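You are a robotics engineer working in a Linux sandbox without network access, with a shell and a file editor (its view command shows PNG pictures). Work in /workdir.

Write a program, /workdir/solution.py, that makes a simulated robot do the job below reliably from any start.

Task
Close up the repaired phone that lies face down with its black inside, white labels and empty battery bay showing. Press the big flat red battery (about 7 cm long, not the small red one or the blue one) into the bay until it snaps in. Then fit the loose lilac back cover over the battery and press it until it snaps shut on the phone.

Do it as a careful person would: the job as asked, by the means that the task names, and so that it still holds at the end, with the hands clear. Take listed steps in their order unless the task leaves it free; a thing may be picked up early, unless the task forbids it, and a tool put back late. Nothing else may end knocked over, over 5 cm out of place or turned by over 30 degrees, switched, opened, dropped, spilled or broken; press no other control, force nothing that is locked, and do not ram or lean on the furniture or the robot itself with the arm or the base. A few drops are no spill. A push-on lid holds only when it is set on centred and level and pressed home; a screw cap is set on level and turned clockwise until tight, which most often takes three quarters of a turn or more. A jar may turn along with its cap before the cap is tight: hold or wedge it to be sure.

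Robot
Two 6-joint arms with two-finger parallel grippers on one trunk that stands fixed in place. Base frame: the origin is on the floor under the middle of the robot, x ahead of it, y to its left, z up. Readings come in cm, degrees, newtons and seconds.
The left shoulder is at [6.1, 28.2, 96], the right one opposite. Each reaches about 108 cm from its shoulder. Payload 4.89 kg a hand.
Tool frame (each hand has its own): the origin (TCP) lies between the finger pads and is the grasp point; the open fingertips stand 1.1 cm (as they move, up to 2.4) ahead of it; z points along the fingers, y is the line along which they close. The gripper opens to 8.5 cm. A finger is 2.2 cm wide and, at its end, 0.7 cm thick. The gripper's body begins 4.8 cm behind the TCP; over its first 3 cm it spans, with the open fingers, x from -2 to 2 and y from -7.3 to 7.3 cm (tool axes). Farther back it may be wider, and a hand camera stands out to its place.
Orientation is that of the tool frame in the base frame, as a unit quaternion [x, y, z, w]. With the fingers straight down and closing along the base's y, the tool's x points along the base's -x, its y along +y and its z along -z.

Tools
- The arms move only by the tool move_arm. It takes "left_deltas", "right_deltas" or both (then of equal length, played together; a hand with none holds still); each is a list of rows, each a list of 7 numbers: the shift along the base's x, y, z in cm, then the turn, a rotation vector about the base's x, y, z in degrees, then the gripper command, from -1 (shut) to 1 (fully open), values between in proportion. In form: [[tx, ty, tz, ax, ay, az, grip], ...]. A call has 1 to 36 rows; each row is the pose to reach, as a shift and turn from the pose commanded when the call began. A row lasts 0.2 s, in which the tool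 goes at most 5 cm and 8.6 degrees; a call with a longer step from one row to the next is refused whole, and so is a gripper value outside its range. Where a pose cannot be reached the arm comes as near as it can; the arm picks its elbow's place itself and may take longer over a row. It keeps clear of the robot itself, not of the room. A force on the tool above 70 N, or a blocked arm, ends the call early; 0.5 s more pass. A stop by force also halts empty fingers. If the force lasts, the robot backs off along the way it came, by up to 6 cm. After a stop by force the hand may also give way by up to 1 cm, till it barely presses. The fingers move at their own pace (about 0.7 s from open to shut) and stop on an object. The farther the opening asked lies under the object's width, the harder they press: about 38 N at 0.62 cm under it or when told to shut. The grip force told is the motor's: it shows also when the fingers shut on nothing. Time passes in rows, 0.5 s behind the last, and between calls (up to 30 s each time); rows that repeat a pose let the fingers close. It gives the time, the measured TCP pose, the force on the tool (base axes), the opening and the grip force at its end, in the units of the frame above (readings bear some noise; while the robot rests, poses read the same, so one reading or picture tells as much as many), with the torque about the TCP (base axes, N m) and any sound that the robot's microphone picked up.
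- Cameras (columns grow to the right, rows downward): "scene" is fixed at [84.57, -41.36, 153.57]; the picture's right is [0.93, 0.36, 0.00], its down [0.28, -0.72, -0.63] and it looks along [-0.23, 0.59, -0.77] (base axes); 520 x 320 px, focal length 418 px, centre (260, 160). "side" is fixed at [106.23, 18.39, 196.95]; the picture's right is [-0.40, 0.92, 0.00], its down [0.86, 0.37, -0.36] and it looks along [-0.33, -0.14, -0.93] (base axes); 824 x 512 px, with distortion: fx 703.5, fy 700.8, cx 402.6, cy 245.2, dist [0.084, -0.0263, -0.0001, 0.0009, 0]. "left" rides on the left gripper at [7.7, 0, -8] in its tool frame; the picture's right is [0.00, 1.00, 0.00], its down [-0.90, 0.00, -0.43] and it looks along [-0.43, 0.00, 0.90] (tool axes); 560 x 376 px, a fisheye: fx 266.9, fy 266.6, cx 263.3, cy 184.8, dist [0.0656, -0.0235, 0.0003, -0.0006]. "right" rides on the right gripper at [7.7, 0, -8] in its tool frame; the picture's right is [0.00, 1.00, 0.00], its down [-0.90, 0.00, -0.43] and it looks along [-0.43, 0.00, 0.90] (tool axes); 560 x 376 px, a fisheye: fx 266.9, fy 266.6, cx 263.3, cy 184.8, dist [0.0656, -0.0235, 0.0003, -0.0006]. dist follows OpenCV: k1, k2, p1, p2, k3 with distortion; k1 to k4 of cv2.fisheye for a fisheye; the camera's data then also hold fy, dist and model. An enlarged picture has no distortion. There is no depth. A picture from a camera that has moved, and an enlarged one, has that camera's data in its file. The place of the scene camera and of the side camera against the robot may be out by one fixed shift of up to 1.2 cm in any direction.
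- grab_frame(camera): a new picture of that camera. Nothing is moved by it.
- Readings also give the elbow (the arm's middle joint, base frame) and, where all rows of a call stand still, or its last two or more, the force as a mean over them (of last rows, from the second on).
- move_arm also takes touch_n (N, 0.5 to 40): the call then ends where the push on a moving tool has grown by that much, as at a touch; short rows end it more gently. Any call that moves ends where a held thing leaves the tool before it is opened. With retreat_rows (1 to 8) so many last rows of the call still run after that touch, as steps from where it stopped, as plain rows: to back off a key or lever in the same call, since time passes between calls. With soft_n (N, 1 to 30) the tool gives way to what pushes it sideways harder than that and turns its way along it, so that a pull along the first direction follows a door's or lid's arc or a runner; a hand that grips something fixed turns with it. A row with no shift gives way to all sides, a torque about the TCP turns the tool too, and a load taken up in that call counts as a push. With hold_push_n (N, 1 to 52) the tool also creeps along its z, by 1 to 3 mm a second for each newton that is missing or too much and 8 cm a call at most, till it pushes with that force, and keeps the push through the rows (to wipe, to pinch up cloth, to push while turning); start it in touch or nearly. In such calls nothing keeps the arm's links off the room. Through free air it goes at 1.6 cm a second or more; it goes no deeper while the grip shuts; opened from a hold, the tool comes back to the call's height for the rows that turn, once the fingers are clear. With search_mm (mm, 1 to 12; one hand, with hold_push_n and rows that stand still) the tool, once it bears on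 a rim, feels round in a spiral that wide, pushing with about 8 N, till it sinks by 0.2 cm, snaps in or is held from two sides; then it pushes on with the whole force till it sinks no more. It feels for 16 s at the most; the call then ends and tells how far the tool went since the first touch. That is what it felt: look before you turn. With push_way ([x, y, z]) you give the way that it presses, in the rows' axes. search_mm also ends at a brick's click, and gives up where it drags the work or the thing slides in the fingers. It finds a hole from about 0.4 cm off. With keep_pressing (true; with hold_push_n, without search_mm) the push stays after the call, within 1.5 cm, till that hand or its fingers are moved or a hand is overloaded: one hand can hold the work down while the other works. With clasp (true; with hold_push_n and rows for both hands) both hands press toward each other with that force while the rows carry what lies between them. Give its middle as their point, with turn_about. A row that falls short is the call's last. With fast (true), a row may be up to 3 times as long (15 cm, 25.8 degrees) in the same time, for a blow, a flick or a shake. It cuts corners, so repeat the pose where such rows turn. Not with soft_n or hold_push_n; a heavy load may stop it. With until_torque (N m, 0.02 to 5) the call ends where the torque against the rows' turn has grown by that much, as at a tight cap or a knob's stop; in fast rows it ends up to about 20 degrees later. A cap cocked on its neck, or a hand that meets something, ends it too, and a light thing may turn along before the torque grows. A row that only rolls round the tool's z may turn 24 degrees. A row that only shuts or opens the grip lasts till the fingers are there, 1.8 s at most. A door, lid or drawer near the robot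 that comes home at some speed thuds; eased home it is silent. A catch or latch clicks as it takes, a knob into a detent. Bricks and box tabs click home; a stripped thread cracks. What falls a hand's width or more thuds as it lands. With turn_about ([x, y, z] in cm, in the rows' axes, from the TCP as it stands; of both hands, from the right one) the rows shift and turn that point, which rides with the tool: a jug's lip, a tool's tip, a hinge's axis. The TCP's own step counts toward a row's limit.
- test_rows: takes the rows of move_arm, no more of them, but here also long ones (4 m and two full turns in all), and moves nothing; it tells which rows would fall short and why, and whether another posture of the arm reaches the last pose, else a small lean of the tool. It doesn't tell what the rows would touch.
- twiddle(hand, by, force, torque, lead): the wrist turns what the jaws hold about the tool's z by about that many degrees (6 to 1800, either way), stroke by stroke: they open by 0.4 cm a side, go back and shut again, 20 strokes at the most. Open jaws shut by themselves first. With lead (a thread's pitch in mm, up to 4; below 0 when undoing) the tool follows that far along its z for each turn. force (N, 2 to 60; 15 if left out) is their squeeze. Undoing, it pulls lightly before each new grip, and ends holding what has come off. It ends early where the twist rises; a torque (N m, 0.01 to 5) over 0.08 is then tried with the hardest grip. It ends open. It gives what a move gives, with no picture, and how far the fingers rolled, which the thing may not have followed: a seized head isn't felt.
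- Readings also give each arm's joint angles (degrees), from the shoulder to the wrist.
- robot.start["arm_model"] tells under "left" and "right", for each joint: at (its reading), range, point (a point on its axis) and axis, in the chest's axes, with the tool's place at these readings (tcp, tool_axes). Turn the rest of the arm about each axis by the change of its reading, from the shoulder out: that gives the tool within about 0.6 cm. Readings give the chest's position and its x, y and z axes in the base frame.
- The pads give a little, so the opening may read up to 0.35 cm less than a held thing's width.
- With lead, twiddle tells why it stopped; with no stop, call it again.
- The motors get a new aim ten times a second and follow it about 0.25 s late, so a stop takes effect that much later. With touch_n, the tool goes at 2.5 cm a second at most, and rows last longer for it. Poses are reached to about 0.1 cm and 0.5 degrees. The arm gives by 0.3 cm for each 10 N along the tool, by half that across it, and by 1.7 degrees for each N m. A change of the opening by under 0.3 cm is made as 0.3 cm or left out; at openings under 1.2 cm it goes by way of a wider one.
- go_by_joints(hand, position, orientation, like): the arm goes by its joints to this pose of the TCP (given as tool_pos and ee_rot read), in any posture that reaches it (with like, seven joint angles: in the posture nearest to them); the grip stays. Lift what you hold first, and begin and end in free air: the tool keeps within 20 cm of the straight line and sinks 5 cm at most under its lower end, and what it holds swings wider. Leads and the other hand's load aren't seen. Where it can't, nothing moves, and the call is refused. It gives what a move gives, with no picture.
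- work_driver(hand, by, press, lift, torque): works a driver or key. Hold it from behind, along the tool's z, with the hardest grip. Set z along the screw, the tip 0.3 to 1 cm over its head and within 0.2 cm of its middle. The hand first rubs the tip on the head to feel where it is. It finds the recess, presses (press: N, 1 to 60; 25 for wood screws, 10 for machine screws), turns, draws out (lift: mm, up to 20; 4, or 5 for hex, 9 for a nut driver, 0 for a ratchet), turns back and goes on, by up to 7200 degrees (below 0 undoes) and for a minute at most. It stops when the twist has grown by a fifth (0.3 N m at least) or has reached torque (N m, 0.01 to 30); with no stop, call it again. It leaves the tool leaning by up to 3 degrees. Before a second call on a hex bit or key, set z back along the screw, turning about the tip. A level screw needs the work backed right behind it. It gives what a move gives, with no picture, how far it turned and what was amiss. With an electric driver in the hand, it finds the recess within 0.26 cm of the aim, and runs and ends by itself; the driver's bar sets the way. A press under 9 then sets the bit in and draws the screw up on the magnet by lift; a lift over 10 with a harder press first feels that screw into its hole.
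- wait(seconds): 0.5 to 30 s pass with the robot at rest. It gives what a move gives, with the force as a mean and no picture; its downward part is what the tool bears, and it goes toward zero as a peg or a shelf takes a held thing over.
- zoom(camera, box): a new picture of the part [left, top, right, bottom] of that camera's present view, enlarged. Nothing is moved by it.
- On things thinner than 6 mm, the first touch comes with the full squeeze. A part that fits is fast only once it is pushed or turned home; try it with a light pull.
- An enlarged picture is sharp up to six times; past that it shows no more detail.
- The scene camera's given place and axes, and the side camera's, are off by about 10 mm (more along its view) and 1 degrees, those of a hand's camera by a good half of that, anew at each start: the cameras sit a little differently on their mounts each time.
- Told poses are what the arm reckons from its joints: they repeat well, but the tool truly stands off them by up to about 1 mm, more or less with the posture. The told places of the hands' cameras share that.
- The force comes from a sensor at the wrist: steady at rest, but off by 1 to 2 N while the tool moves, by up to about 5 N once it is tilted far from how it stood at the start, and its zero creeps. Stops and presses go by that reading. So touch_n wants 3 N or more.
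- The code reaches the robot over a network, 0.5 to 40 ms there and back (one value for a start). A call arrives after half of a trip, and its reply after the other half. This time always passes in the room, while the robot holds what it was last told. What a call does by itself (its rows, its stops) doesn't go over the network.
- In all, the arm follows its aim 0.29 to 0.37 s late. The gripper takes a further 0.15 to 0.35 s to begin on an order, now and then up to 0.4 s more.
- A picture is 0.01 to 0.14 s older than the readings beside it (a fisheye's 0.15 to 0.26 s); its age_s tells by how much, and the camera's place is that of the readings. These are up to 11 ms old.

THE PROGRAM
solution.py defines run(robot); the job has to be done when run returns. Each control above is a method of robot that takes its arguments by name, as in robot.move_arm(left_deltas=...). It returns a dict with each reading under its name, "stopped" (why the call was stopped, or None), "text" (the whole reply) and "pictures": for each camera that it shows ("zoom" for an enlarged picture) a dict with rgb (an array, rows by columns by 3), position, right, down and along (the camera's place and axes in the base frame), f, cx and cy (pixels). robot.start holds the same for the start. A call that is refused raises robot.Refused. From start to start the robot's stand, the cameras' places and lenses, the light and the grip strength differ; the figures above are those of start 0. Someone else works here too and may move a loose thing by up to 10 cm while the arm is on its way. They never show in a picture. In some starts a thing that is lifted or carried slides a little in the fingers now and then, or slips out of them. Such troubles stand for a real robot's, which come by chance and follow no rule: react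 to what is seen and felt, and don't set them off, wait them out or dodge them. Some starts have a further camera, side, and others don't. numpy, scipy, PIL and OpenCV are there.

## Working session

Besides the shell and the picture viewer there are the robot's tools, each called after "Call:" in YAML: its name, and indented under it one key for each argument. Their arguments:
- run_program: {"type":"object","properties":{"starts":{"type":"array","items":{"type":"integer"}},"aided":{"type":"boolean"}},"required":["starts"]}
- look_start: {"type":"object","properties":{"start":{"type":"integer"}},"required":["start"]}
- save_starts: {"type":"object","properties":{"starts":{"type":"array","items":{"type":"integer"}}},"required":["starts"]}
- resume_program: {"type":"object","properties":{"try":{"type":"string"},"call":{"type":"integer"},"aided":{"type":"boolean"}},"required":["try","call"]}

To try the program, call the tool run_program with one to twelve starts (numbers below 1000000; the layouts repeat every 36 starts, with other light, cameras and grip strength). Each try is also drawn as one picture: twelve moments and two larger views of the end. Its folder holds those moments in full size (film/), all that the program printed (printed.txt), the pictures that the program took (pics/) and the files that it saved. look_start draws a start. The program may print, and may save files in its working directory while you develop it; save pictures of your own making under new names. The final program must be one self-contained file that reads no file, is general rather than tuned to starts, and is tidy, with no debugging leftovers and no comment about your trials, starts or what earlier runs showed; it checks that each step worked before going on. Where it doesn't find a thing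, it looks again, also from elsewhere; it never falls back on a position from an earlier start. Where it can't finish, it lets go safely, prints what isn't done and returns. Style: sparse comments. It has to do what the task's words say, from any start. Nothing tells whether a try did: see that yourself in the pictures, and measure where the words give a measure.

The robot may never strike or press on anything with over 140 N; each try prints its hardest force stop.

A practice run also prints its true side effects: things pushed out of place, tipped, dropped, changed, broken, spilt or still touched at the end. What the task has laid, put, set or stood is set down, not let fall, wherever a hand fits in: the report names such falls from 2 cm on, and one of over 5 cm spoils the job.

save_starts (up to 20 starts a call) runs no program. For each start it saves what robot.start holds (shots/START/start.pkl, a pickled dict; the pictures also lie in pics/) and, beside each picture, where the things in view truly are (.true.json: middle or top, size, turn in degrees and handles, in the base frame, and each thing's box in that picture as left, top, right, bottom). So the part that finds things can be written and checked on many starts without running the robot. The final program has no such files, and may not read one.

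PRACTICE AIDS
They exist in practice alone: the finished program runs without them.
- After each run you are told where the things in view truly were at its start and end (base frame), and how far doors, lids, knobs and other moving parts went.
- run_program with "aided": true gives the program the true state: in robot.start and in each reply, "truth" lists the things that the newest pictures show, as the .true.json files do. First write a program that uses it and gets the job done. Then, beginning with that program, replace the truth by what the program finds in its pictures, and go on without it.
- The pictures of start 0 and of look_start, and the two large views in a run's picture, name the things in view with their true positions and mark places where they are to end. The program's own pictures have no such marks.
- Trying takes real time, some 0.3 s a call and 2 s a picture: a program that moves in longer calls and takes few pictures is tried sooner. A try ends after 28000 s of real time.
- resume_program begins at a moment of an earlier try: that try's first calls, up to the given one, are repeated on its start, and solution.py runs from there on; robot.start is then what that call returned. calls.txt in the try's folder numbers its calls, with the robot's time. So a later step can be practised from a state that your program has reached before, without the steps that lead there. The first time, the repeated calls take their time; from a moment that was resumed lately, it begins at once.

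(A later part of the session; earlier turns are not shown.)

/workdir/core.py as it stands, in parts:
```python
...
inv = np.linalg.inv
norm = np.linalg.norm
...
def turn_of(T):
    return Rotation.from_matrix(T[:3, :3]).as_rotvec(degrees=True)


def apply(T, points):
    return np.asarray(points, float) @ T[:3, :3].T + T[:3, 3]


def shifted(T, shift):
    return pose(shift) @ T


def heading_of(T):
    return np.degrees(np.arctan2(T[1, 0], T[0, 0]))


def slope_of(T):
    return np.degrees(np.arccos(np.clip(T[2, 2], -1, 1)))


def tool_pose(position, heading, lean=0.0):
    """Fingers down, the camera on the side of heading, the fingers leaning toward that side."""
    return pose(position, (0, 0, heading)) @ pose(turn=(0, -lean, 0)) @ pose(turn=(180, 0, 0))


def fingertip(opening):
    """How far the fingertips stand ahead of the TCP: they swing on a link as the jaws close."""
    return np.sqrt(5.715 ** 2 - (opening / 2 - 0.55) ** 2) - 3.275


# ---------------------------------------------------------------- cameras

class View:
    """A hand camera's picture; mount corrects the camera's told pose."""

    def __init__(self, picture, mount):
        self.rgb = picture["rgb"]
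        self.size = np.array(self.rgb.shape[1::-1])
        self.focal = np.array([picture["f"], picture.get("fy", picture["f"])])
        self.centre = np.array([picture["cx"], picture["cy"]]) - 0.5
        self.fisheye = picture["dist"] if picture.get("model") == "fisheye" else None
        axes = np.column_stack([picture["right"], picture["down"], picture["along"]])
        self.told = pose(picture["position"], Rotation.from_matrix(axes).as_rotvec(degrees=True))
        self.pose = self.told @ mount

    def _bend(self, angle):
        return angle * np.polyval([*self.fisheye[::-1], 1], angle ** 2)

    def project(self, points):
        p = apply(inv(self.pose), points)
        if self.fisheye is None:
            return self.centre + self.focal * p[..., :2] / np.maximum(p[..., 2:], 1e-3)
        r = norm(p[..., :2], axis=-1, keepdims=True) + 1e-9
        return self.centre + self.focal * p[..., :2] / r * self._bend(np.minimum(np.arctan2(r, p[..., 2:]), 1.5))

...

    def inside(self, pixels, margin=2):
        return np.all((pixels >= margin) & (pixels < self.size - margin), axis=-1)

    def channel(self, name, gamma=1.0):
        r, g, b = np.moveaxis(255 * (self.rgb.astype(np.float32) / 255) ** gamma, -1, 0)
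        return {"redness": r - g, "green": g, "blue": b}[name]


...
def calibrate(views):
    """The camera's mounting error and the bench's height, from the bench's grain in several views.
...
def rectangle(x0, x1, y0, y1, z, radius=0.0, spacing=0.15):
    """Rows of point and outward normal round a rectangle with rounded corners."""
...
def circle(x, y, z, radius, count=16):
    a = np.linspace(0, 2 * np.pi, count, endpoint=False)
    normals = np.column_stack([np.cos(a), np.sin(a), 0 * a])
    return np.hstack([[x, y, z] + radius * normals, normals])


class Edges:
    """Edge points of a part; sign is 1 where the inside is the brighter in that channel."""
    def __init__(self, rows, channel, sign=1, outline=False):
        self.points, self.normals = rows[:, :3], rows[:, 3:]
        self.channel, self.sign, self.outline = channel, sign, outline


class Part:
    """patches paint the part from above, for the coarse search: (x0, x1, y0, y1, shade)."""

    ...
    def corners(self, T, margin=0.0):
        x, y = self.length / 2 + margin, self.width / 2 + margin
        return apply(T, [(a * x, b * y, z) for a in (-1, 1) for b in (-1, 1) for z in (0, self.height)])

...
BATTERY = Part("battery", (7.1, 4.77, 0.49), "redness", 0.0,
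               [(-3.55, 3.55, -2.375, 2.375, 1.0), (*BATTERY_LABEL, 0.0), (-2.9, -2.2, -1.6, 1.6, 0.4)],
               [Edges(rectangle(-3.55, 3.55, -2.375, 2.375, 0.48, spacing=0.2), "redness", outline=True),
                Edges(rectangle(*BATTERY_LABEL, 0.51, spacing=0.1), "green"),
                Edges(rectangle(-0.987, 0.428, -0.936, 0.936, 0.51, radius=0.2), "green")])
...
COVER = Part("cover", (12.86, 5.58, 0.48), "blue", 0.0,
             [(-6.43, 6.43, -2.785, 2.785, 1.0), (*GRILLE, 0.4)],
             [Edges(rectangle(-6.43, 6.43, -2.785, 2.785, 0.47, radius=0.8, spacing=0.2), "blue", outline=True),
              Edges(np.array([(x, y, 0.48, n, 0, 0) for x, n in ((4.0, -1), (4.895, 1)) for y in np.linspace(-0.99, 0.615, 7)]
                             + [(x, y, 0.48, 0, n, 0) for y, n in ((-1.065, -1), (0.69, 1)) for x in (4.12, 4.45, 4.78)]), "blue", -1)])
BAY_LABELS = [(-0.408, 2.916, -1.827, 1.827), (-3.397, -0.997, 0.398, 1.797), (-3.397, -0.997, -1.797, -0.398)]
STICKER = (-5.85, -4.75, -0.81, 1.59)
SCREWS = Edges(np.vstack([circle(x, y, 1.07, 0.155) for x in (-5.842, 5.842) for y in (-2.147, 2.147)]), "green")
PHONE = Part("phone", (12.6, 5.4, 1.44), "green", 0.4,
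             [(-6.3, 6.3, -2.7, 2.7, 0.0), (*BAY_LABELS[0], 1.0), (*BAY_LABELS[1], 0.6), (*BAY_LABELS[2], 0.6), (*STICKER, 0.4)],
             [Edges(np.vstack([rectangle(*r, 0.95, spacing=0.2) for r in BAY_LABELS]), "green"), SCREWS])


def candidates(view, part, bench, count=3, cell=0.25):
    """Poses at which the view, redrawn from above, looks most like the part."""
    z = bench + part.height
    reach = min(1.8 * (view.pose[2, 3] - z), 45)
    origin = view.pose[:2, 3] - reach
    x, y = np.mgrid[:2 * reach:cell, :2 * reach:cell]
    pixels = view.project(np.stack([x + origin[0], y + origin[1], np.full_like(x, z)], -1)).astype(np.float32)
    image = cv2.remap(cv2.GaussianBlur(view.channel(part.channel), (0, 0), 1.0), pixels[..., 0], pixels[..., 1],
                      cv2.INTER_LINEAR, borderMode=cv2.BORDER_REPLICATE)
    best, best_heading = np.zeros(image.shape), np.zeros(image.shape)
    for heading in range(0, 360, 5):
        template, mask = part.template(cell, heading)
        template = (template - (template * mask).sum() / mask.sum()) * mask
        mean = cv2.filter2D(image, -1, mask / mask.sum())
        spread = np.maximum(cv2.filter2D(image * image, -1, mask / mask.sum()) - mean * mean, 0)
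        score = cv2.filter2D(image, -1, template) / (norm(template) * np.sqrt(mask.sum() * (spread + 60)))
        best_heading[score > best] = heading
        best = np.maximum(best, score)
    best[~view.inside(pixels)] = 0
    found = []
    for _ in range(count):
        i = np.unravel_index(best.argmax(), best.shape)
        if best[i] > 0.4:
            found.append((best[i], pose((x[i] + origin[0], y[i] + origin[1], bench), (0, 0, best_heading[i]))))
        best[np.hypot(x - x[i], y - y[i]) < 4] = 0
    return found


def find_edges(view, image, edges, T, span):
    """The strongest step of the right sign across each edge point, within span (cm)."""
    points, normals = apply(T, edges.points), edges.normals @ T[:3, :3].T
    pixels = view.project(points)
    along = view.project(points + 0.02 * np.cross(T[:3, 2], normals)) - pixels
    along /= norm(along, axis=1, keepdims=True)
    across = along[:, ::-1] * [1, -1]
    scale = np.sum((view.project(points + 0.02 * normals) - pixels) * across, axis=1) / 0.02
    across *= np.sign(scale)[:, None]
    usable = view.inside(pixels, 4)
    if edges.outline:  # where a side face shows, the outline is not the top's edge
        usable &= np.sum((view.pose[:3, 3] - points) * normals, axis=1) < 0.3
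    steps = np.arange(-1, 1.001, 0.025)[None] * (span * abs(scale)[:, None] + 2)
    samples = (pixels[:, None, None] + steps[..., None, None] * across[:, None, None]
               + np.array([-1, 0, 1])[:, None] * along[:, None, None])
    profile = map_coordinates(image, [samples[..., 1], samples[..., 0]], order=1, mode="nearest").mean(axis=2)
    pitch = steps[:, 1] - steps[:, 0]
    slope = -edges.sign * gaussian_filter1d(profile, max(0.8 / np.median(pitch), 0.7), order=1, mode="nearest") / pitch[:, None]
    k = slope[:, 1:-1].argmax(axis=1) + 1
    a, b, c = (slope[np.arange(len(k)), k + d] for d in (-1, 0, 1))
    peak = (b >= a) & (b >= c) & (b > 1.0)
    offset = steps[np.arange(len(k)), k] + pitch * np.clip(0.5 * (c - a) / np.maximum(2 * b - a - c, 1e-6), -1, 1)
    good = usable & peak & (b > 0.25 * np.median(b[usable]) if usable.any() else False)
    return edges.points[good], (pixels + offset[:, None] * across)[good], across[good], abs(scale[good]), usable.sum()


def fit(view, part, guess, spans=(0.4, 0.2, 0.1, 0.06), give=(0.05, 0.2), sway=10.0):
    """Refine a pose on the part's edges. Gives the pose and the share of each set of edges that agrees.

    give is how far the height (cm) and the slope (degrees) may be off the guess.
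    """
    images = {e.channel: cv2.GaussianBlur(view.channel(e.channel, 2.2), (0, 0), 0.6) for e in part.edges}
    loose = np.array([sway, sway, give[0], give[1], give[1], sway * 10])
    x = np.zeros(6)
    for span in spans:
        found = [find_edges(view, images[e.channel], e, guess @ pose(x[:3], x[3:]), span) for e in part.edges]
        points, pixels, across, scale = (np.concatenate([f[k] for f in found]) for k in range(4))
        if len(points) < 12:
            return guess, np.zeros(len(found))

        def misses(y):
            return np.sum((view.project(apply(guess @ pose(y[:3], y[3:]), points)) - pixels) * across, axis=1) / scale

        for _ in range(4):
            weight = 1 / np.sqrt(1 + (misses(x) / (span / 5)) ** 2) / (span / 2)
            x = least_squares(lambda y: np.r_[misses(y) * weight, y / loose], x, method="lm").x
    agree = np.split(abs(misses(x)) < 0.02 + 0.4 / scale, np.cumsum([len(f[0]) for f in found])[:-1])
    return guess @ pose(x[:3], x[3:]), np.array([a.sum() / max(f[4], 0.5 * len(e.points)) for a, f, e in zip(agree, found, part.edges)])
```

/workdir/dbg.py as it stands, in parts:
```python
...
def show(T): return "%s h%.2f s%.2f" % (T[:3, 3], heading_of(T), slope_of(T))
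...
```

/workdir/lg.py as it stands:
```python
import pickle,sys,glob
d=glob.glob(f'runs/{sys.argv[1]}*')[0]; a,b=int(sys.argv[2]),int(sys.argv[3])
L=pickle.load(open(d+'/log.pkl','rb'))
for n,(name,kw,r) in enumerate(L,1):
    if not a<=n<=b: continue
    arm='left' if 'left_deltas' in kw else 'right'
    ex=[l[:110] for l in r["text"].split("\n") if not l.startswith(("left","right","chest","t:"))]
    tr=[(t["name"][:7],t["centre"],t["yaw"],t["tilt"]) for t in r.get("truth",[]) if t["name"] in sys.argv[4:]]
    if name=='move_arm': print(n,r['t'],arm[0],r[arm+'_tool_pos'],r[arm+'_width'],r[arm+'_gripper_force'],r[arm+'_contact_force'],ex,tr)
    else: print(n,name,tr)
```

Call:
resume_program:
  try: "013_start3"
  call: 69
  aided: true

```text
start 3: the program ran to its end; ended at 189 s after 75 calls; force stops 0; side effects: back cover is still touched; picture: runs/014_start3/film.png
truly, at the start (base frame, cm): rear housing middle [84.0, 5.0, 79.1], turned -90.0 degrees; back cover middle [84.0, 22.0, 78.2], turned -90.0 degrees; keypad phone middle [84.0, 5.0, 78.4], turned -90.0 degrees; phone battery middle [84.0, -12.0, 78.2], turned -90.0 degrees
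truly, at the end (base frame, cm): rear housing middle [84.0, 5.2, 79.1], turned -90.0 degrees; back cover middle [84.0, 5.0, 80.3], turned -90.0 degrees; phone battery middle [84.0, 4.8, 79.2], turned -90.0 degrees; keypad phone middle [84.0, 5.2, 78.4], turned -90.0 degrees; iron cord middle [100.2, -0.2, 78.6]; SIM adapter middle [108.2, 2.3, 78.1], turned 4.0 degrees; station heat knob middle [109.9, 1.4, 80.7], turned to -120.0 degrees (shut -120.0, open 120.0); plastic card middle [111.6, 5.6, 78.0], turned -178.0 degrees; charging socket middle [111.6, 12.5, 78.1], turned -150.0 degrees; station power switch middle [113.5, 3.0, 81.3], turned to -10.0 degrees (shut -10.0, open 10.0); sticker film middle [112.8, 10.3, 78.1], turned -166.0 degrees; soldering station middle [113.8, -0.7, 80.5], turned -148.0 degrees; SIM adapter middle [114.6, 14.6, 78.0], turned -147.0 degrees; carrier tape middle [116.2, 9.7, 78.5], turned -147.0 degrees; rubber gasket middle [116.5, 10.1, 78.7]; connector strip middle [116.9, 11.1, 78.1], turned -165.0 degrees
truly, parts that move: station heat knob turns from -120 (shut) to 120 (open) degrees: -120 at the start, -120 to -120 on the way, -120 at the end; station power switch turns from -10 (shut) to 10 (open) degrees: -10 at the start, -10 to -10 on the way, -10 at the end
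0 0 [ 0.07 -0.02 -0.56] [0.4, 0.5, 1.0] [('back co', [84.1, 5.0, 79.5], -90.0, 0), ('keypad ', [84.1, 5.0, 78.4], -90.0, 0)]
0 0.1 [ 0.04  0.12 -0.56] [0.3, -0.4, 0.6] [('back co', [84.1, 5.1, 79.5], -90.0, 0), ('keypad ', [84.0, 5.1, 78.4], -90.0, 0)]
0 0.2 [-0.04  0.21 -0.54] [-0.2, 0.3, 1.3] [('back co', [84.0, 5.2, 79.5], -90.0, 0), ('keypad ', [84.0, 5.2, 78.4], -90.0, 0)]
0 0.3 [ 0.08  0.32 -0.34] [-0.1, -0.4, 0.8] [('back co', [84.1, 5.3, 79.7], -90.0, 0), ('keypad ', [84.0, 5.2, 78.4], -90.0, 0)]
0 -0.1 [-0.02 -0.1  -0.51] [-0.2, 0.7, 0.3] [('back co', [84.0, 4.9, 79.5], -90.0, 2), ('keypad ', [84.0, 5.3, 78.4], -90.0, 0)]
0 -0.2 [ 0.05 -0.2  -0.33] [0.8, 0.7, 0.9] [('back co', [84.1, 4.8, 79.7], -90.0, 0), ('keypad ', [84.0, 5.3, 78.4], -90.0, 0)]
0 -0.3 [-0.04 -0.29 -0.43] [0.1, -0.2, 0.5] [('back co', [84.0, 4.7, 79.5], -90.0, 2), ('keypad ', [84.0, 5.3, 78.4], -90.0, 0)]
0 0 [ 0.04 -0.04 -0.44] [-0.4, 0.3, 1.2] [('back co', [84.1, 5.0, 79.6], -90.0, 1), ('keypad ', [84.0, 5.3, 78.4], -90.0, 0)]
0.1 0 [ 0.1   0.07 -0.35] [0.3, -0.2, 1.0] [('back co', [84.1, 5.1, 79.7], -90.0, 0), ('keypad ', [84.0, 5.2, 78.4], -90.0, 0)]
0.2 0 [ 0.21 -0.02 -0.37] [-0.1, 0.6, 0.6] [('back co', [84.2, 5.0, 79.7], -90.0, 0), ('keypad ', [84.0, 5.2, 78.4], -90.0, 0)]
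0.3 0 [ 0.31 -0.04 -0.35] [-0.1, -0.3, 0.7] [('back co', [84.3, 4.9, 79.7], -90.0, 0), ('keypad ', [84.0, 5.2, 78.4], -90.0, 0)]
-0.1 0 [-0.1   0.02 -0.33] [0.3, -0.4, 0.2] [('back co', [83.9, 5.0, 79.7], -90.0, 0), ('keypad ', [84.0, 5.2, 78.4], -90.0, 0)]
-0.2 0 [-0.18  0.02 -0.34] [-0.1, 0.6, 0.5] [('back co', [83.9, 5.0, 79.7], -90.0, 0), ('keypad ', [84.0, 5.2, 78.4], -90.0, 0)]
-0.3 0 [-0.32 -0.07 -0.33] [0.0, 0.2, 0.6] [('back co', [83.7, 4.9, 79.7], -90.0, 0), ('keypad ', [84.0, 5.2, 78.4], -90.0, 0)]
0 0 [ 0.01 -0.04 -0.46] [0.1, 0.7, 0.5] [('back co', [84.1, 5.0, 79.6], -90.0, 1), ('keypad ', [84.0, 5.2, 78.4], -90.0, 0)]
```

```bash
cd /workdir && python3 - <<'EOF'
import pickle,glob
seen=set()
for f in sorted(glob.glob('runs/*/log.pkl')):
    L=pickle.load(open(f,'rb'))
    for name,kw,r in L:
        for l in r['text'].split('\n'):
            if not l.startswith(("left","right","chest","t:")):
                import re
                k=re.sub(r'[-\d.]+','#',l)[:90]
                if k not in seen:
                    seen.add(k); print(f[5:15],name,'|',l[:300],'|',r.get('stopped'))
print(L[-1][2].keys())
L=pickle.load(open('runs/013_start3/log.pkl','rb'))
print(L[36][2].keys(), L[36][2].get('heard'))
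s=pickle.load(open('shots/0/start.pkl','rb')); print(s.keys()); print(s['arm_model']['left'].keys(), s['arm_model']['left']['range'])
EOF
cat runs/012_start0/printed.txt | cut -c1-200; cat runs/012_start2/printed.txt | cut -c1-200
```

```text
right [ 0.036  0.254 -0.001] [ 0.502  0.708 -0.281] 77.87681926252029 [401, 230, 334, 91, 222, 318]
 locate battery 0.9 [ 83.969 -11.933  78.013] h90.03 s0.07 [0.963 1.    1.   ]
 locate battery 0.94 [ 83.966 -12.039  78.033] h89.07 s0.13 [0.968 1.    1.   ]
 locate battery 0.95 [ 82.849 -13.502  78.003] h90.11 s0.16 [0.935 1.    1.   ]
0 0.0 F38: [ 0. -0.  0.][ 0.1  0.  -0. ] [ 0. -0.  0.][ 0.1  0.  -0. ] [ 0. -0.  0.][ 0.1  0.  -0. ]
20 0.0 F38: [-0.    0.   -0.01][ 0.2  0.1 -0. ] [-0.    0.   -0.01][0.2 0.1 0. ] [-0.    0.   -0.01][ 0.1  0.  -0. ]
20 4.6 F19: LOST move 0 t1.4 row 5 
0 4.6 F17: LOST move 1 t4.1 row 5 
right [-0.093  0.101 -1.044] [-0.206 -0.239  0.136] 77.92951549249801 [392, 204, 273, 99, 187, 285]
 locate battery 0.94 [ 89.02  -17.041  77.994] h90.04 s0.05 [0.931 1.    1.   ]
 locate battery 0.96 [ 86.927 -19.812  78.036] h88.89 s0.14 [0.946 1.    1.   ]
 locate battery 0.9 [ 84.97  -22.078  78.063] h86.72 s0.12 [0.946 1.    1.   ]
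0 0.0 F34: LOST move 1 t4.4 row 6 
20 0.0 F34: [0.   0.   0.01][ 0.1  0.  -0. ] [0.   0.   0.01][ 0.1  0.  -0. ] [ 0.   -0.    0.01][ 0.1 -0.   0. ]
20 4.6 F20: [ 0.   -0.    0.01][ 0.1  0.  -0. ] [ 0.   -0.    0.01][ 0.1  0.  -0. ] [ 0.   -0.    0.01][ 0.1  0.1 -0. ]
0 4.6 F20: LOST move 1 t4.1 row 6 Traceback (most recent call last):
  File "<stdin>", line 5, in <module>
ValueError: too many values to unpack (expected 3)
```

```bash
cd /workdir && python3 - <<'EOF'
import pickle,glob,re
seen=set()
for f in sorted(glob.glob('runs/*/log.pkl')):
    L=pickle.load(open(f,'rb'))
    try:
      for name,kw,r in L:
        for l in r['text'].split('\n'):
            if not l.startswith(("left","right","chest","t:")):
                k=re.sub(r'[-\d.]+','#',l)[:90]
                if k not in seen:
                    seen.add(k); print(f[5:15],name,'|',l[:300],'|',r.get('stopped'))
    except Exception as e: print(f,e)
L=pickle.load(open('runs/013_start3/log.pkl','rb'))
print(L[36][2].keys(), L[36][2].get('heard'))
s=pickle.load(open('shots/0/start.pkl','rb')); print(s.keys()); print(s['arm_model']['left'].keys(), s['arm_model']['left']['range'])
EOF
cat exp4.py; python3 lg.py 011 14 90 "phone battery" | cut -c1-230
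```

```text
runs/005_start0/log.pkl too many values to unpack (expected 3)
runs/006_start0/log.pkl too many values to unpack (expected 3)
007_start0 grab_frame | taken | None
007_start0 test_rows | every row is in reach | None
007_start0 zoom | 4.27 times; it has an f, cx and cy of its own | None
007_start0 move_arm | stopped in row 13 (right hand): the force on the tool changed by as much as was asked; the commanded pose now lies on the row's line, as far along as the tool got | stopped in row 13 (right hand): the force on the tool changed by as much as was asked; the commanded pose now lies on the row's line, as far along as the tool got
007_start0 move_arm | stopped in row 4 (right hand): the held thing left the tool; the commanded pose is now the measured one | stopped in row 4 (right hand): the held thing left the tool; the commanded pose is now the measured one
010_start0 move_arm | heard: snap | None
011_start0 move_arm | stopped in row 13 (left hand): the force on the tool changed by as much as was asked; the commanded pose now lies on the row's line, as far along as the tool got | stopped in row 13 (left hand): the force on the tool changed by as much as was asked; the commanded pose now lies on the row's line, as far along as the tool got
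dict_keys(['stopped', 'text', 't', 'left_tool_pos', 'left_ee_rot', 'left_contact_force', 'left_moment', 'left_width', 'left_gripper_force', 'left_joint angles', 'left_elbow', 'right_tool_pos', 'right_ee_rot', 'right_contact_force', 'right_moment', 'right_width', 'right_gripper_force', 'right_joint angles', 'right_elbow', "right joints allow a turn about the tool's z of", 'chest position', 'chest axes', 'heard', 'truth', 'pictures']) snap
dict_keys(['stopped', 'text', 't', 'left_tool_pos', 'left_ee_rot', 'left_contact_force', 'left_moment', 'left_width', 'left_gripper_force', 'left_joint angles', 'left_elbow', 'right_tool_pos', 'right_ee_rot', 'right_contact_force', 'right_moment', 'right_width', 'right_gripper_force', 'right_joint angles', 'right_elbow', 'chest position', 'chest axes', 'pictures', 'arm_model'])
dict_keys(['at', 'range', 'point', 'axis', 'slides', 'tcp', 'tool_axes']) [[-170.0, 170.0], [-95.0, 112.0], [0.0, 0.0], [2.0, 164.0], [-66.0, 273.0], [-170.0, 170.0], [-175.0, 175.0]]

def main(robot):
    A = Arm(robot, "right")
    V = survey(A)
    B = locate(A, BATTERY)
    out = []
    for lean, clear, op in ((0, 0.06, 0), (20, 0.06, 0), (20, 0.06, 4.6), (0, 0.06, 4.6)):
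        G = hold_pose(BATTERY, lean, clear, 4.77)
        A.go(shifted(B @ G, (0, 0, 3)), opening=6.5, rest=4)
        B, q = fit(A.close_up(BATTERY.corners(B, .6)), BATTERY, B, give=(0.3, 0.2))
        if q.mean() < .7:
            B = locate(A, BATTERY); out.append("moved " + show(B)); A.go(shifted(B @ G, (0, 0, 3)))
        A.go(shifted(B @ G, (0, 0, 0.1)))
        A.go(shifted(B @ G, (0, 0, -1.0)), step=0.1, touch_n=3, rest=0)
        low = apply(A.pose, [(-1.1, 0, fingertip(A.width))])[0][2]
        A.go(shifted(B @ G, (0, 0, low - B[2, 3])))
        A.go(opening=op, rest=5)
        v = A.close_up(BATTERY.corners(B, .6))
        B, q = fit(v, BATTERY, B, give=(0.3, 0.5))
        held = inv(v.pose) @ B; T0 = A.aim; t0 = A.state["t"]
        line = "%d %.1f F%.0f:" % (lean, op, A.state["right_gripper_force"])
        for k, d in enumerate(((0, 0, 1.2), (-2, -3, 2.5), (-2, -3, 2.5), (0, 0, 2.5), (-2, -3, 2.5), (0, 0, 1.2))):
            s = A.go(shifted(T0, d), step=1, rest=8)
            if s: line += " LOST move %d t%.1f %s" % (k, A.state["t"] - t0, s[11:17]); break
            if k % 2:
                v = A.close_up(BATTERY.corners(A.pose @ A.camera @ A.mount @ held, .6))
                B2, q = fit(v, BATTERY, v.pose @ held, give=(0.3, 3))
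                D = inv(v.pose @ held) @ B2
                line += " %s%s" % (D[:3, 3].round(2), turn_of(D).round(1))
        out.append(line)
        if not s: A.go(shifted(T0, (0, 0, 0.03)))
        A.go(opening=6.5, rest=4)
        A.go(shifted(T0, (0, 0, 8)), rest=2)
        if s: B = locate(A, BATTERY)
    print("\n".join(out))
14 22.7 r [83.81, -11.86, 84.58] 6.52 0.0 [-0.5, -0.1, -0.6] [] [('phone b', [84.0, -12.0, 78.2], -90.0, 0)]
15 zoom [('phone b', [84.0, -12.0, 78.2], -90.0, 0)]
16 23.9 r [83.92, -11.91, 80.91] 6.52 0.1 [-0.6, -0.6, 0.3] [] [('phone b', [84.0, -12.0, 78.2], -90.0, 0)]
17 26.9 r [83.97, -11.88, 79.97] 6.52 0.4 [0.0, -0.3, 0.7] ['stopped in row 12 (right hand): the force on the tool changed by as much as was asked; the commanded pose now '] [('phone b', [84.0, -12.0, 78.2], -90.0, 0)]
18 28.0 r [83.95, -11.89, 80.39] 6.52 0.1 [-0.4, -0.4, -0.3] [] [('phone b', [84.0, -12.0, 78.2], -90.0, 0)]
19 30.4 r [83.95, -11.88, 80.4] 4.77 37.4 [-0.3, -0.4, -0.3] [] [('phone b', [83.9, -12.0, 78.3], -90.0, 0)]
20 zoom [('phone b', [83.9, -12.0, 78.3], -90.0, 0)]
21 32.1 r [83.95, -11.86, 82.46] 4.77 37.9 [-0.1, -0.2, -1.0] [] [('phone b', [83.9, -12.0, 80.3], -90.0, 0)]
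22 33.4 r [83.91, -4.33, 83.06] 1.44 1.8 [-0.5, 0.6, -0.6] ['stopped in row 5 (right hand): the held thing left the tool; the commanded pose is now the measured one'] [('phone b', [83.8, -8.3, 78.2], -88.0, 0)]
23 zoom [('phone b', [83.8, -8.3, 78.2], -88.0, 0)]
24 zoom [('phone b', [83.8, -8.3, 78.2], -88.0, 0)]
25 35.8 r [84.09, 5.19, 82.04] 0.0 30.5 [-0.9, 0.1, -0.6] [] [('phone b', [83.8, -8.3, 78.2], -88.0, 0)]
26 zoom [('phone b', [83.8, -8.3, 78.2], -88.0, 0)]
27 38.7 r [84.11, 5.19, 81.52] 0.0 27.4 [0.1, -0.2, 0.6] ['stopped in row 11 (right hand): the force on the tool changed by as much as was asked; the commanded pose now '] [('phone b', [83.8, -8.3, 78.2], -88.0, 0)]
28 zoom [('phone b', [83.8, -8.3, 78.2], -88.0, 0)]
29 45.5 r [84.1, 5.19, 81.44] 5.93 0.0 [-0.5, 0.3, -0.1] [] [('phone b', [83.8, -8.3, 78.2], -88.0, 0)]
30 46.8 r [84.09, 5.14, 85.45] 5.93 0.1 [-0.4, -0.3, -0.5] [] [('phone b', [83.8, -8.3, 78.2], -88.0, 0)]
31 zoom [('phone b', [83.8, -8.3, 78.2], -88.0, 0)]
32 49.8 r [84.1, 5.15, 85.45] 0.0 30.4 [0.0, 0.3, 0.1] [] [('phone b', [83.8, -8.3, 78.2], -88.0, 0)]
33 50.8 r [83.91, 5.75, 82.94] 0.0 30.7 [0.0, -0.2, -0.2] [] [('phone b', [83.8, -8.3, 78.2], -88.0, 0)]
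34 54.0 r [83.92, 5.71, 81.76] 0.0 30.2 [-0.2, -0.4, 0.7] [] [('phone b', [83.8, -8.3, 78.2], -88.0, 0)]
35 55.1 r [83.96, 5.74, 81.55] 0.0 30.3 [-0.3, 0.1, -0.2] [] [('phone b', [83.8, -8.3, 78.2], -88.0, 0)]
36 56.1 r [83.91, 5.73, 81.45] 0.0 27.7 [-0.5, -0.1, 0.4] [] [('phone b', [83.8, -8.3, 78.2], -88.0, 0)]
37 57.2 r [83.91, 5.73, 81.43] 0.0 28.0 [-1.2, -0.2, 3.3] [] [('phone b', [83.8, -8.3, 78.2], -88.0, 0)]
38 58.2 r [83.92, 5.74, 81.42] 0.0 27.9 [-1.6, -0.4, 5.0] [] [('phone b', [83.8, -8.3, 78.2], -88.0, 0)]
39 59.3 r [83.92, 5.74, 81.42] 0.0 27.4 [-2.3, -0.2, 6.5] [] [('phone b', [83.8, -8.3, 78.2], -88.0, 0)]
40 60.3 r [83.93, 5.74, 81.4] 0.0 28.1 [-2.5, -0.6, 9.9] [] [('phone b', [83.8, -8.3, 78.2], -88.0, 0)]
41 61.8 r [83.94, 5.73, 86.85] 0.0 30.8 [-0.2, -0.1, -0.1] [] [('phone b', [83.8, -8.3, 78.2], -88.0, 0)]
42 64.2 r [83.94, 5.72, 86.84] 8.47 0.1 [-0.2, -0.5, -0.2] [] [('phone b', [83.8, -8.3, 78.2], -88.0, 0)]
43 zoom [('phone b', [83.8, -8.3, 78.2], -88.0, 0)]
44 67.8 r [70.0, -30.01, 95.0] 8.47 0.0 [0.5, -0.4, 0.9] [] [('phone b', [83.8, -8.3, 78.2], -88.0, 0)]
45 69.9 l [76.02, 32.0, 98.95] 8.51 0.0 [-0.2, 0.0, -0.2] [] [('phone b', [83.8, -8.3, 78.2], -88.0, 0)]
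46 grab_frame [('phone b', [83.8, -8.3, 78.2], -88.0, 0)]
47 71.7 l [75.99, 17.98, 99.01] 8.51 0.0 [0.1, 0.6, 0.4] [] [('phone b', [83.8, -8.3, 78.2], -88.0, 0)]
48 grab_frame [('phone b', [83.8, -8.3, 78.2], -88.0, 0)]
49 75.2 l [80.04, 22.01, 97.02] 8.51 0.1 [1.0, -0.9, 0.7] [] [('phone b', [83.8, -8.3, 78.2], -88.0, 0)]
50 grab_frame [('phone b', [83.8, -8.3, 78.2], -88.0, 0)]
51 76.9 l [80.04, 20.02, 89.04] 8.51 0.0 [-0.1, 0.2, 0.4] [] [('phone b', [83.8, -8.3, 78.2], -88.0, 0)]
52 grab_frame [('phone b', [83.8, -8.3, 78.2], -88.0, 0)]
53 grab_frame [('phone b', [83.8, -8.3, 78.2], -88.0, 0)]
54 zoom [('phone b', [83.8, -8.3, 78.2], -88.0, 0)]
55 82.8 l [83.93, 22.11, 84.37] 7.24 0.1 [0.7, -0.6, -0.1] [] [('phone b', [83.8, -8.3, 78.2], -88.0, 0)]
56 zoom [('phone b', [83.8, -8.3, 78.2], -88.0, 0)]
57 84.1 l [83.94, 22.12, 80.69] 7.24 0.0 [0.7, -0.5, 0.5] [] [('phone b', [83.8, -8.3, 78.2], -88.0, 0)]
58 87.1 l [83.94, 22.1, 79.75] 7.24 0.0 [1.4, -1.0, 1.0] ['stopped in row 13 (left hand): the force on the tool changed by as much as was asked; the commanded pose now l'] [('phone b', [83.8, -8.3, 78.2], -88.0, 0)]
59 88.1 l [83.93, 22.12, 80.27] 7.24 0.0 [0.6, -0.5, 0.1] [] [('phone b', [83.8, -8.3, 78.2], -88.0, 0)]
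60 90.4 l [83.93, 22.12, 80.28] 5.57 37.7 [0.8, -0.3, 0.0] [] [('phone b', [83.8, -8.3, 78.2], -88.0, 0)]
61 zoom [('phone b', [83.8, -8.3, 78.2], -88.0, 0)]
62 92.0 l [83.95, 22.13, 82.2] 5.57 37.3 [0.8, -0.5, -0.5] [] [('phone b', [83.8, -8.3, 78.2], -88.0, 0)]
63 94.3 l [84.0, 11.54, 84.38] 5.57 37.7 [0.8, -0.3, 0.1] [] [('phone b', [83.8, -8.3, 78.2], -88.0, 0)]
64 zoom [('phone b', [83.8, -8.3, 78.2], -88.0, 0)]
65 96.2 l [84.0, 15.71, 84.51] 5.57 37.5 [0.7, -1.0, 0.0] [] [('phone b', [83.8, -8.3, 78.2], -88.0, 0)]
66 zoom [('phone b', [83.8, -8.3, 78.2], -88.0, 0)]
67 98.2 l [84.03, 11.68, 82.55] 5.57 37.6 [0.7, 0.0, 0.2] [] [('phone b', [83.8, -8.3, 78.2], -88.0, 0)]
68 grab_frame [('phone b', [83.8, -8.3, 78.2], -88.0, 0)]
69 100.1 l [84.08, 5.74, 82.29] 5.57 38.0 [0.5, -0.2, 0.2] [] [('phone b', [83.8, -8.3, 78.2], -88.0, 0)]
70 zoom [('phone b', [83.8, -8.3, 78.2], -88.0, 0)]
71 grab_frame [('phone b', [83.8, -8.3, 78.2], -88.0, 0)]
72 102.7 l [84.11, 5.73, 81.74] 5.57 37.5 [0.7, -0.3, 1.8] ['stopped in row 9 (left hand): the force on the tool changed by as much as was asked; the commanded pose now li'] [('phone b', [83.8, -8.3, 78.2], -88.0, 0)]
73 zoom [('phone b', [83.8, -8.3, 78.2], -88.0, 0)]
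74 105.2 l [84.11, 5.73, 81.74] 7.05 0.1 [0.9, -0.4, 0.7] [] [('phone b', [83.8, -8.3, 78.2], -88.0, 0)]
75 106.4 l [84.1, 5.69, 85.71] 7.05 0.1 [0.9, -0.4, -0.2] [] [('phone b', [83.8, -8.3, 78.2], -88.0, 0)]
76 zoom [('phone b', [83.8, -8.3, 78.2], -88.0, 0)]
77 109.1 l [84.11, 5.69, 85.7] 0.0 23.7 [1.1, -0.3, -0.5] [] [('phone b', [83.8, -8.3, 78.2], -88.0, 0)]
78 110.2 l [84.05, 4.98, 83.17] 0.0 23.0 [0.6, -0.1, 0.1] [] [('phone b', [83.8, -8.3, 78.2], -88.0, 0)]
79 113.5 l [84.08, 4.96, 82.35] 0.0 23.1 [0.7, -0.4, 1.7] ['stopped in row 13 (left hand): the force on the tool changed by as much as was asked; the commanded pose now l'] [('phone b', [83.8, -8.3, 78.2], -88.0, 0)]
80 114.5 l [84.08, 4.96, 82.33] 0.0 23.4 [0.1, -0.4, 3.8] [] [('phone b', [83.8, -8.3, 78.2], -88.0, 0)]
81 115.5 l [84.09, 4.96, 82.31] 0.0 28.0 [-0.5, -0.1, 5.8] [] [('phone b', [83.8, -8.3, 78.2], -88.0, 0)]
82 116.6 l [84.09, 4.96, 82.3] 0.0 27.6 [-0.9, 0.0, 7.8] [] [('phone b', [83.8, -8.3, 78.2], -88.0, 0)]
83 117.6 l [84.1, 4.98, 82.3] 0.0 27.4 [-1.7, 0.2, 11.2] [] [('phone b', [83.8, -8.3, 78.2], -88.0, 0)]
84 118.7 l [84.11, 4.97, 82.3] 0.0 27.6 [-2.3, 0.3, 13.2] [] [('phone b', [83.8, -8.3, 78.2], -88.0, 0)]
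85 119.7 l [84.11, 4.97, 82.29] 0.0 28.4 [-0.5, 1.0, 16.2] [] [('phone b', [83.8, -8.3, 78.2], -88.0, 0)]
86 120.8 l [84.11, 4.96, 82.29] 0.0 28.2 [-0.9, 1.2, 18.0] [] [('phone b', [83.8, -8.3, 78.2], -88.0, 0)]
87 121.8 l [84.12, 4.96, 82.28] 0.0 28.3 [-1.3, 1.2, 19.8] [] [('phone b', [83.8, -8.3, 78.2], -88.0, 0)]
88 122.9 l [84.13, 4.95, 82.28] 0.0 27.7 [-2.3, 1.4, 23.1] [] [('phone b', [83.8, -8.3, 78.2], -88.0, 0)]
89 123.9 l [84.14, 4.94, 82.27] 0.0 28.0 [-2.5, 1.5, 25.1] [] [('phone b', [83.8, -8.3, 78.2], -88.0, 0)]
90 125.0 l [84.14, 4.95, 82.27] 0.0 27.6 [-1.7, -0.4, 28.4] [] [('phone b', [83.8, -8.3, 78.2], -88.0, 0)]
```

```bash
cd /workdir && cp core.py core_v0.py && cp arm.py arm_v0.py && python3 - <<'EOF'
s=open('core.py').read()

s=s.replace('''def tool_pose(position, heading, lean=0.0):''','''def levelled(T, height):
    return pose((*T[:2, 3], height), (0, 0, heading_of(T)))


def tool_pose(position, heading, lean=0.0):''')

s=s.replace('''def fingertip(opening):
    """How far the fingertips stand ahead of the TCP: they swing on a link as the jaws close."""
    return np.sqrt(5.715 ** 2 - (opening / 2 - 0.55) ** 2) - 3.275
''','''def fingertip(opening):
    """The fingertips' edge that a lean brings lowest, in the tool frame; it swings forward as the jaws close."""
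    return np.array([-1.1, 0, np.sqrt(5.715 ** 2 - (opening / 2 - 0.55) ** 2) - 3.275])


def tip_pose(position, lean, opening):
    """The tool's pose with that edge at position."""
    return tool_pose(position, 0, lean) @ pose(-fingertip(opening))
''')

s=s.replace('''        self.pose = self.told @ mount

''','''        self.pose = self.told @ mount
        self.hidden = np.zeros(self.rgb.shape[:2], np.uint8)

''',1)

s=s.replace('''    def inside(self, pixels, margin=2):
        return np.all((pixels >= margin) & (pixels < self.size - margin), axis=-1)
''','''    def hide(self, corners):
        """Leave out what lies behind the body with these corners."""
        cv2.fillConvexPoly(self.hidden, cv2.convexHull(np.clip(self.project(corners), -2e4, 2e4).astype(np.int32)), 1)

    def shows(self, pixels, margin=4):
        near = np.clip(pixels, margin, self.size - 1 - margin)
        return np.all(near == pixels, axis=-1) & (self.hidden[near[..., 1].astype(int), near[..., 0].astype(int)] == 0)
''')
s=s.replace("view.inside(pixels, 4)","view.shows(pixels)").replace("view.inside(pixels)","view.shows(pixels)")

s=s.replace('''        self.channel, self.sign, self.outline = channel, sign, outline
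''','''        self.channel, self.sign, self.outline = channel, sign, outline

    def moved(self, shift):
        return Edges(np.hstack([self.points + shift, self.normals]), self.channel, self.sign, self.outline)
''')

a=s.index('STICKER = '); b=s.index('def candidates')
s=s[:a]+'''SCREWS = Edges(np.vstack([circle(x, y, 1.07, 0.155) for x in (-5.842, 5.842) for y in (-2.147, 2.147)]), "green")
PHONE = Part("phone", (12.6, 5.4, 1.44), "green", 0.4,
             [(-6.3, 6.3, -2.7, 2.7, 0.0), (*BAY_LABELS[0], 1.0), (*BAY_LABELS[1], 0.6), (*BAY_LABELS[2], 0.6),
              (-5.85, -4.75, -0.81, 1.59, 0.4)],
             [Edges(np.vstack([rectangle(*r, 0.95, spacing=0.2) for r in BAY_LABELS]), "green"), SCREWS])

BAY = (-0.38, 0, 0.97)
LOADED_PHONE = Part("phone", (12.6, 5.4, 1.44), "redness", 0.0,
                    [(x0 + BAY[0], x1 + BAY[0], *rest) for x0, x1, *rest in BATTERY.patches],
                    [edges.moved(BAY) for edges in BATTERY.edges] + [SCREWS])


'''+s[b:]
s=s.replace("found.append((best[i], pose((x[i] + origin[0], y[i] + origin[1], bench), (0, 0, best_heading[i]))))","found.append(pose((x[i] + origin[0], y[i] + origin[1], bench), (0, 0, best_heading[i])))")

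a=s.index('def fit(')
s=s[:a]+'''def fit(view, part, guess, span=0.4, give=(1.0, 10.0)):
    """Refine a pose on the part's edges, sought within span (cm) at first.

    give is how far the height (cm) and the slope (degrees) may be off the guess. Also gives the share
    of edge points that agree, for each set of edges that is in view.
    """
    images = {e.channel: cv2.GaussianBlur(view.channel(e.channel, 2.2), (0, 0), 0.6) for e in part.edges}
    loose = np.array([10, 10, give[0], give[1], give[1], 100])
    x = np.zeros(6)
    for span in [s for s in (0.8, 0.55, 0.4, 0.2, 0.1, 0.06) if s <= span]:
        found = [find_edges(view, images[e.channel], e, guess @ pose(x[:3], x[3:]), span) for e in part.edges]
        points, pixels, across, scale = (np.concatenate([f[k] for f in found]) for k in range(4))
        if len(points) < 20:
            return guess, np.zeros(1)

        def misses(y):
            return np.sum((view.project(apply(guess @ pose(y[:3], y[3:]), points)) - pixels) * across, axis=1) / scale

        for _ in range(4):
            weight = 1 / np.sqrt(1 + (misses(x) / (span / 5)) ** 2) / (span / 2)
            x = least_squares(lambda y: np.r_[misses(y) * weight, y / loose], x, method="lm").x
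    agree = np.split(abs(misses(x)) < 0.02 + 0.4 / scale, np.cumsum([len(f[0]) for f in found])[:-1])
    shares = [a.sum() / f[4] for a, f, e in zip(agree, found, part.edges) if f[4] > 0.25 * len(e.points)]
    return guess @ pose(x[:3], x[3:]), np.array(shares or [0.0])


def recognise(view, part, guess, bench):
    """The pose of the part near guess, either way round, on the bench or on the phone; else None."""
    sight = (view.pose[:3, 3] - guess[:3, 3]) / (view.pose[2, 3] - guess[2, 3])
    best, best_share = None, 0.55
    for span, rise in ((0.4, 0), (0.8, 0), (0.8, 0.7), (0.8, 1.4)):
        for turn in (0, 180):
            T, shares = fit(view, part, shifted(guess, rise * sight) @ pose(turn=(0, 0, turn)), span)
            log("  fit", part.name, span, rise, turn, show(T), shares)  # dbg
            if shares.min() > best_share and len(shares) > 1 and -0.8 < T[2, 3] - bench < 3 and slope_of(T) < 45:
                best, best_share = T, shares.min()
            if best_share > 0.8:
                return best
    return best
'''
open('core.py','w').write(s)
EOF
cat > arm.py <<'EOF'


# ---------------------------------------------------------------- arms

class Trouble(Exception):
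    """A step went wrong; a new attempt may mend it."""


class Arm:
    """One arm and its camera. aim is the pose last commanded."""

    def __init__(self, robot, name):
        self.robot, self.name = robot, name
        self.side = 1 if name == "left" else -1
        self.base = np.add(robot.start["arm_model"][name]["point"][0], robot.start["chest position"])
        self.state = robot.start
        self.aim = self.home = self.pose
        self.opening = OPEN
        self.snaps = 0
        self.mount, self.bench = np.eye(4), None
        self.lens = View(robot.start["pictures"][name], self.mount)
        self.told_camera = inv(self.pose) @ self.lens.told

    @property
    def pose(self):
        turn = Rotation.from_quat(self.state[self.name + "_ee_rot"]).as_rotvec(degrees=True)
        return pose(self.state[self.name + "_tool_pos"], turn)

    @property
    def camera(self):
        return self.pose @ self.told_camera @ self.mount

    @property
    def width(self):
        return self.state[self.name + "_width"]

    @property
    def push(self):
        return self.state[self.name + "_contact_force"][2]

    @property
    def holding(self):
        return self.width > self.opening + 0.3 and self.state[self.name + "_gripper_force"] > 8

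    def row(self, T, share=1.0):
        shift, turn = T[:3, 3] - self.aim[:3, 3], turn_of(T @ inv(self.aim))
        return [float(v) for v in (*shift * share, *turn * share, 2 * self.opening / OPEN - 1)]

    def go(self, T, step=4.0, rest=2, **options):
        """Move in a straight line, step cm a row. Gives why the move was stopped, if it was."""
        whole = np.array(self.row(T))
        count = int(np.clip(np.ceil(max(norm(whole[:3]) / step, norm(whole[3:6]) / 8)), 1, 36 - rest))
        rows = [self.row(T, min(k / count, 1)) for k in range(1, count + rest + 1)]
        self.state = self.robot.move_arm(**{self.name + "_deltas": rows}, **options)
        self.snaps += "snap" in str(self.state.get("heard"))
        stopped = self.state["stopped"]
        if not stopped:
            self.aim = T
        elif "on the row's line" in stopped:
            share = (self.pose[:3, 3] - self.aim[:3, 3]) @ whole[:3] / max(whole[:3] @ whole[:3], 1e-9)
            self.aim = pose(self.aim[:3, 3] + share * whole[:3], share * whole[3:6]) @ pose(turn=turn_of(self.aim))
        else:
            self.aim = self.pose
        return stopped

    def move(self, T, step=4.0, rest=2):
        stopped = self.go(T, step, rest)
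        if stopped:
            raise Trouble(stopped)

    def rise(self, height):
        return self.go(shifted(self.aim, (0, 0, height)), step=2)

    def lower(self, depth, step=0.1):
        """Go down by depth at the most. Gives whether the tool touched something."""
        return bool(self.go(shifted(self.aim, (0, 0, -depth)), step, rest=0, touch_n=4)) or self.push > 3

    def set_jaws(self, opening):
        self.opening = opening
        self.go(self.aim, rest=5)

    def reaches(self, poses, spare=1.5):
        """Whether the arm gets to all these poses with some stretch to spare."""
        rows = []
        for T in poses:
            out = (T[:3, 3] - self.base) * [1, 1, 0]
            rows.append(self.row(shifted(T, spare * out / norm(out))))
        return "every row is in reach" in self.robot.test_rows(**{self.name + "_deltas": rows})["text"]

    def let_go(self):
        """Set down whatever is held, and get the fingers above everything."""
        if self.holding:
            self.lower(self.aim[2, 3] - self.bench)
            self.set_jaws(min(self.width + 1.5, OPEN))
        if self.bench is not None and self.aim[2, 3] < self.bench + 6:
            self.rise(self.bench + 8 - self.aim[2, 3])

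    def withdraw(self):
        self.let_go()
        self.opening = OPEN
        self.go(self.home)

    def picture(self):
        return View(self.robot.grab_frame(camera=self.name)["pictures"][self.name], self.mount)

    def close_up(self, points):
        """An enlarged view of the points."""
        self.lens.pose = self.camera
        pixels = np.clip(self.lens.project(points), 0, self.lens.size)
        low, high = np.floor(pixels.min(axis=0)), np.ceil(pixels.max(axis=0))
        if min(high - low) < 12:
            return self.picture()
        box = [int(v) for v in (*low, *high)]
        return View(self.robot.zoom(camera=self.name, box=box)["pictures"]["zoom"], self.mount)

    def survey(self):
        """Calibrate the camera on the bench, seen from several sides."""
        inward = 180 + 90 * self.side
        for x in (76, 70, 79):
            views = []
            for ahead, y, z, heading, lean in ((0, 32, 99, 180, 0), (0, 18, 99, 180, 0),
                                               (4, 22, 97, inward, 20), (4, 20, 89, inward, 0)):
                self.move(tool_pose((x + ahead, y * self.side, z), heading, lean))
                views.append(self.picture())
            mount, bench, counts = calibrate(views)
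            log(self.name, "survey", mount[:3, 3], turn_of(mount), round(bench, 2), counts)  # dbg
            if sorted(counts)[1] >= 15:
                self.mount, self.bench = mount, bench
                return
        raise Trouble(f"the {self.name} camera doesn't make out the bench")

    def take_bench(self, seen, felt):
        """Bring the heights that the camera gives into line with a touch on the bench."""
        self.mount = self.mount @ inv(self.camera) @ shifted(self.camera, (0, 0, felt - seen))
        self.bench = felt

    def examine(self, part, guess, behind=None):
        view = self.close_up(part.corners(guess, 1.0))
        if behind is not None:
            view.hide(behind)
        return recognise(view, part, guess, self.bench)

    def spot(self, part, behind=None):
        """The part's pose, if the camera shows it from where it is."""
        for guess in candidates(self.picture(), part, self.bench):
            T = self.examine(part, guess, behind)
            if T is not None:
                return T
        return None
EOF
cat > job.py <<'EOF'


# ---------------------------------------------------------------- the job

class Step:
    """How a part goes onto its host, the phone as it looks by then. Heights are those of its underside.

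    grip_height: of the fingertips over the underside. in_hand: under this the held part has entered its
    seat. let_go: under this the loose part lies in its seat.
    """

    def __init__(self, part, host, seat, grip_height, in_hand, let_go):
        self.part, self.host, self.seat = part, host, pose(seat)
        self.grip_height, self.in_hand, self.let_go = grip_height, in_hand, let_go

    def underside(self, T, bench):
        return self.part.corners(T)[::2, 2] - bench


STEPS = [Step(BATTERY, PHONE, BAY, grip_height=0.17, in_hand=1.4, let_go=1.2),
         Step(COVER, LOADED_PHONE, (0, 0, 1.09), grip_height=0.07, in_hand=1.37, let_go=1.37)]


class Job:
    def __init__(self, robot):
        self.robot = robot
        self.arms = [Arm(robot, "right"), Arm(robot, "left")]
        self.arm = self.arms[0]
        self.phone = None

    def use(self, arm):
        """Make this the working arm; the other one stays out of the way."""
        if arm is not self.arm:
            self.arm.withdraw()
            self.arm = arm
        if arm.bench is None:
            arm.survey()

    def find(self, part):
        T = self.arm.spot(part) if self.arm.aim is not self.arm.home else None
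        for x, y in LOOKOUTS:
            for arm in sorted(self.arms, key=lambda a: a is not self.arm):
                if T is None:
                    self.use(arm)
                    arm.opening = OPEN
                    arm.move(tool_pose((x, y * arm.side, arm.bench + 18), 180))
                    T = arm.spot(part)
        if T is None:
            raise Trouble(f"the {part.name} is not to be seen")
        return T

    def choose_grip(self, step, T):
        """Pick the arm and the least lean of the fingers that reach both the part and its seat."""
        seat = self.phone @ step.seat
        for arm in sorted(self.arms, key=lambda a: (a is not self.arm or a.bench is None, norm(T[:3, 3] - a.base))):
            pass
EOF
sed -n 1,12p core.py
```

```text
"""Snap the red battery into the open phone, then snap the back cover on.

Lengths are in cm. Poses are 4x4 matrices in the base frame. A part's own frame lies in the middle of
its underside: x along it toward the phone's speaker end, y across it, z up.
"""
import cv2
import numpy as np
from scipy.ndimage import gaussian_filter1d, map_coordinates
from scipy.optimize import least_squares
from scipy.spatial.transform import Rotation

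inv = np.linalg.inv
```

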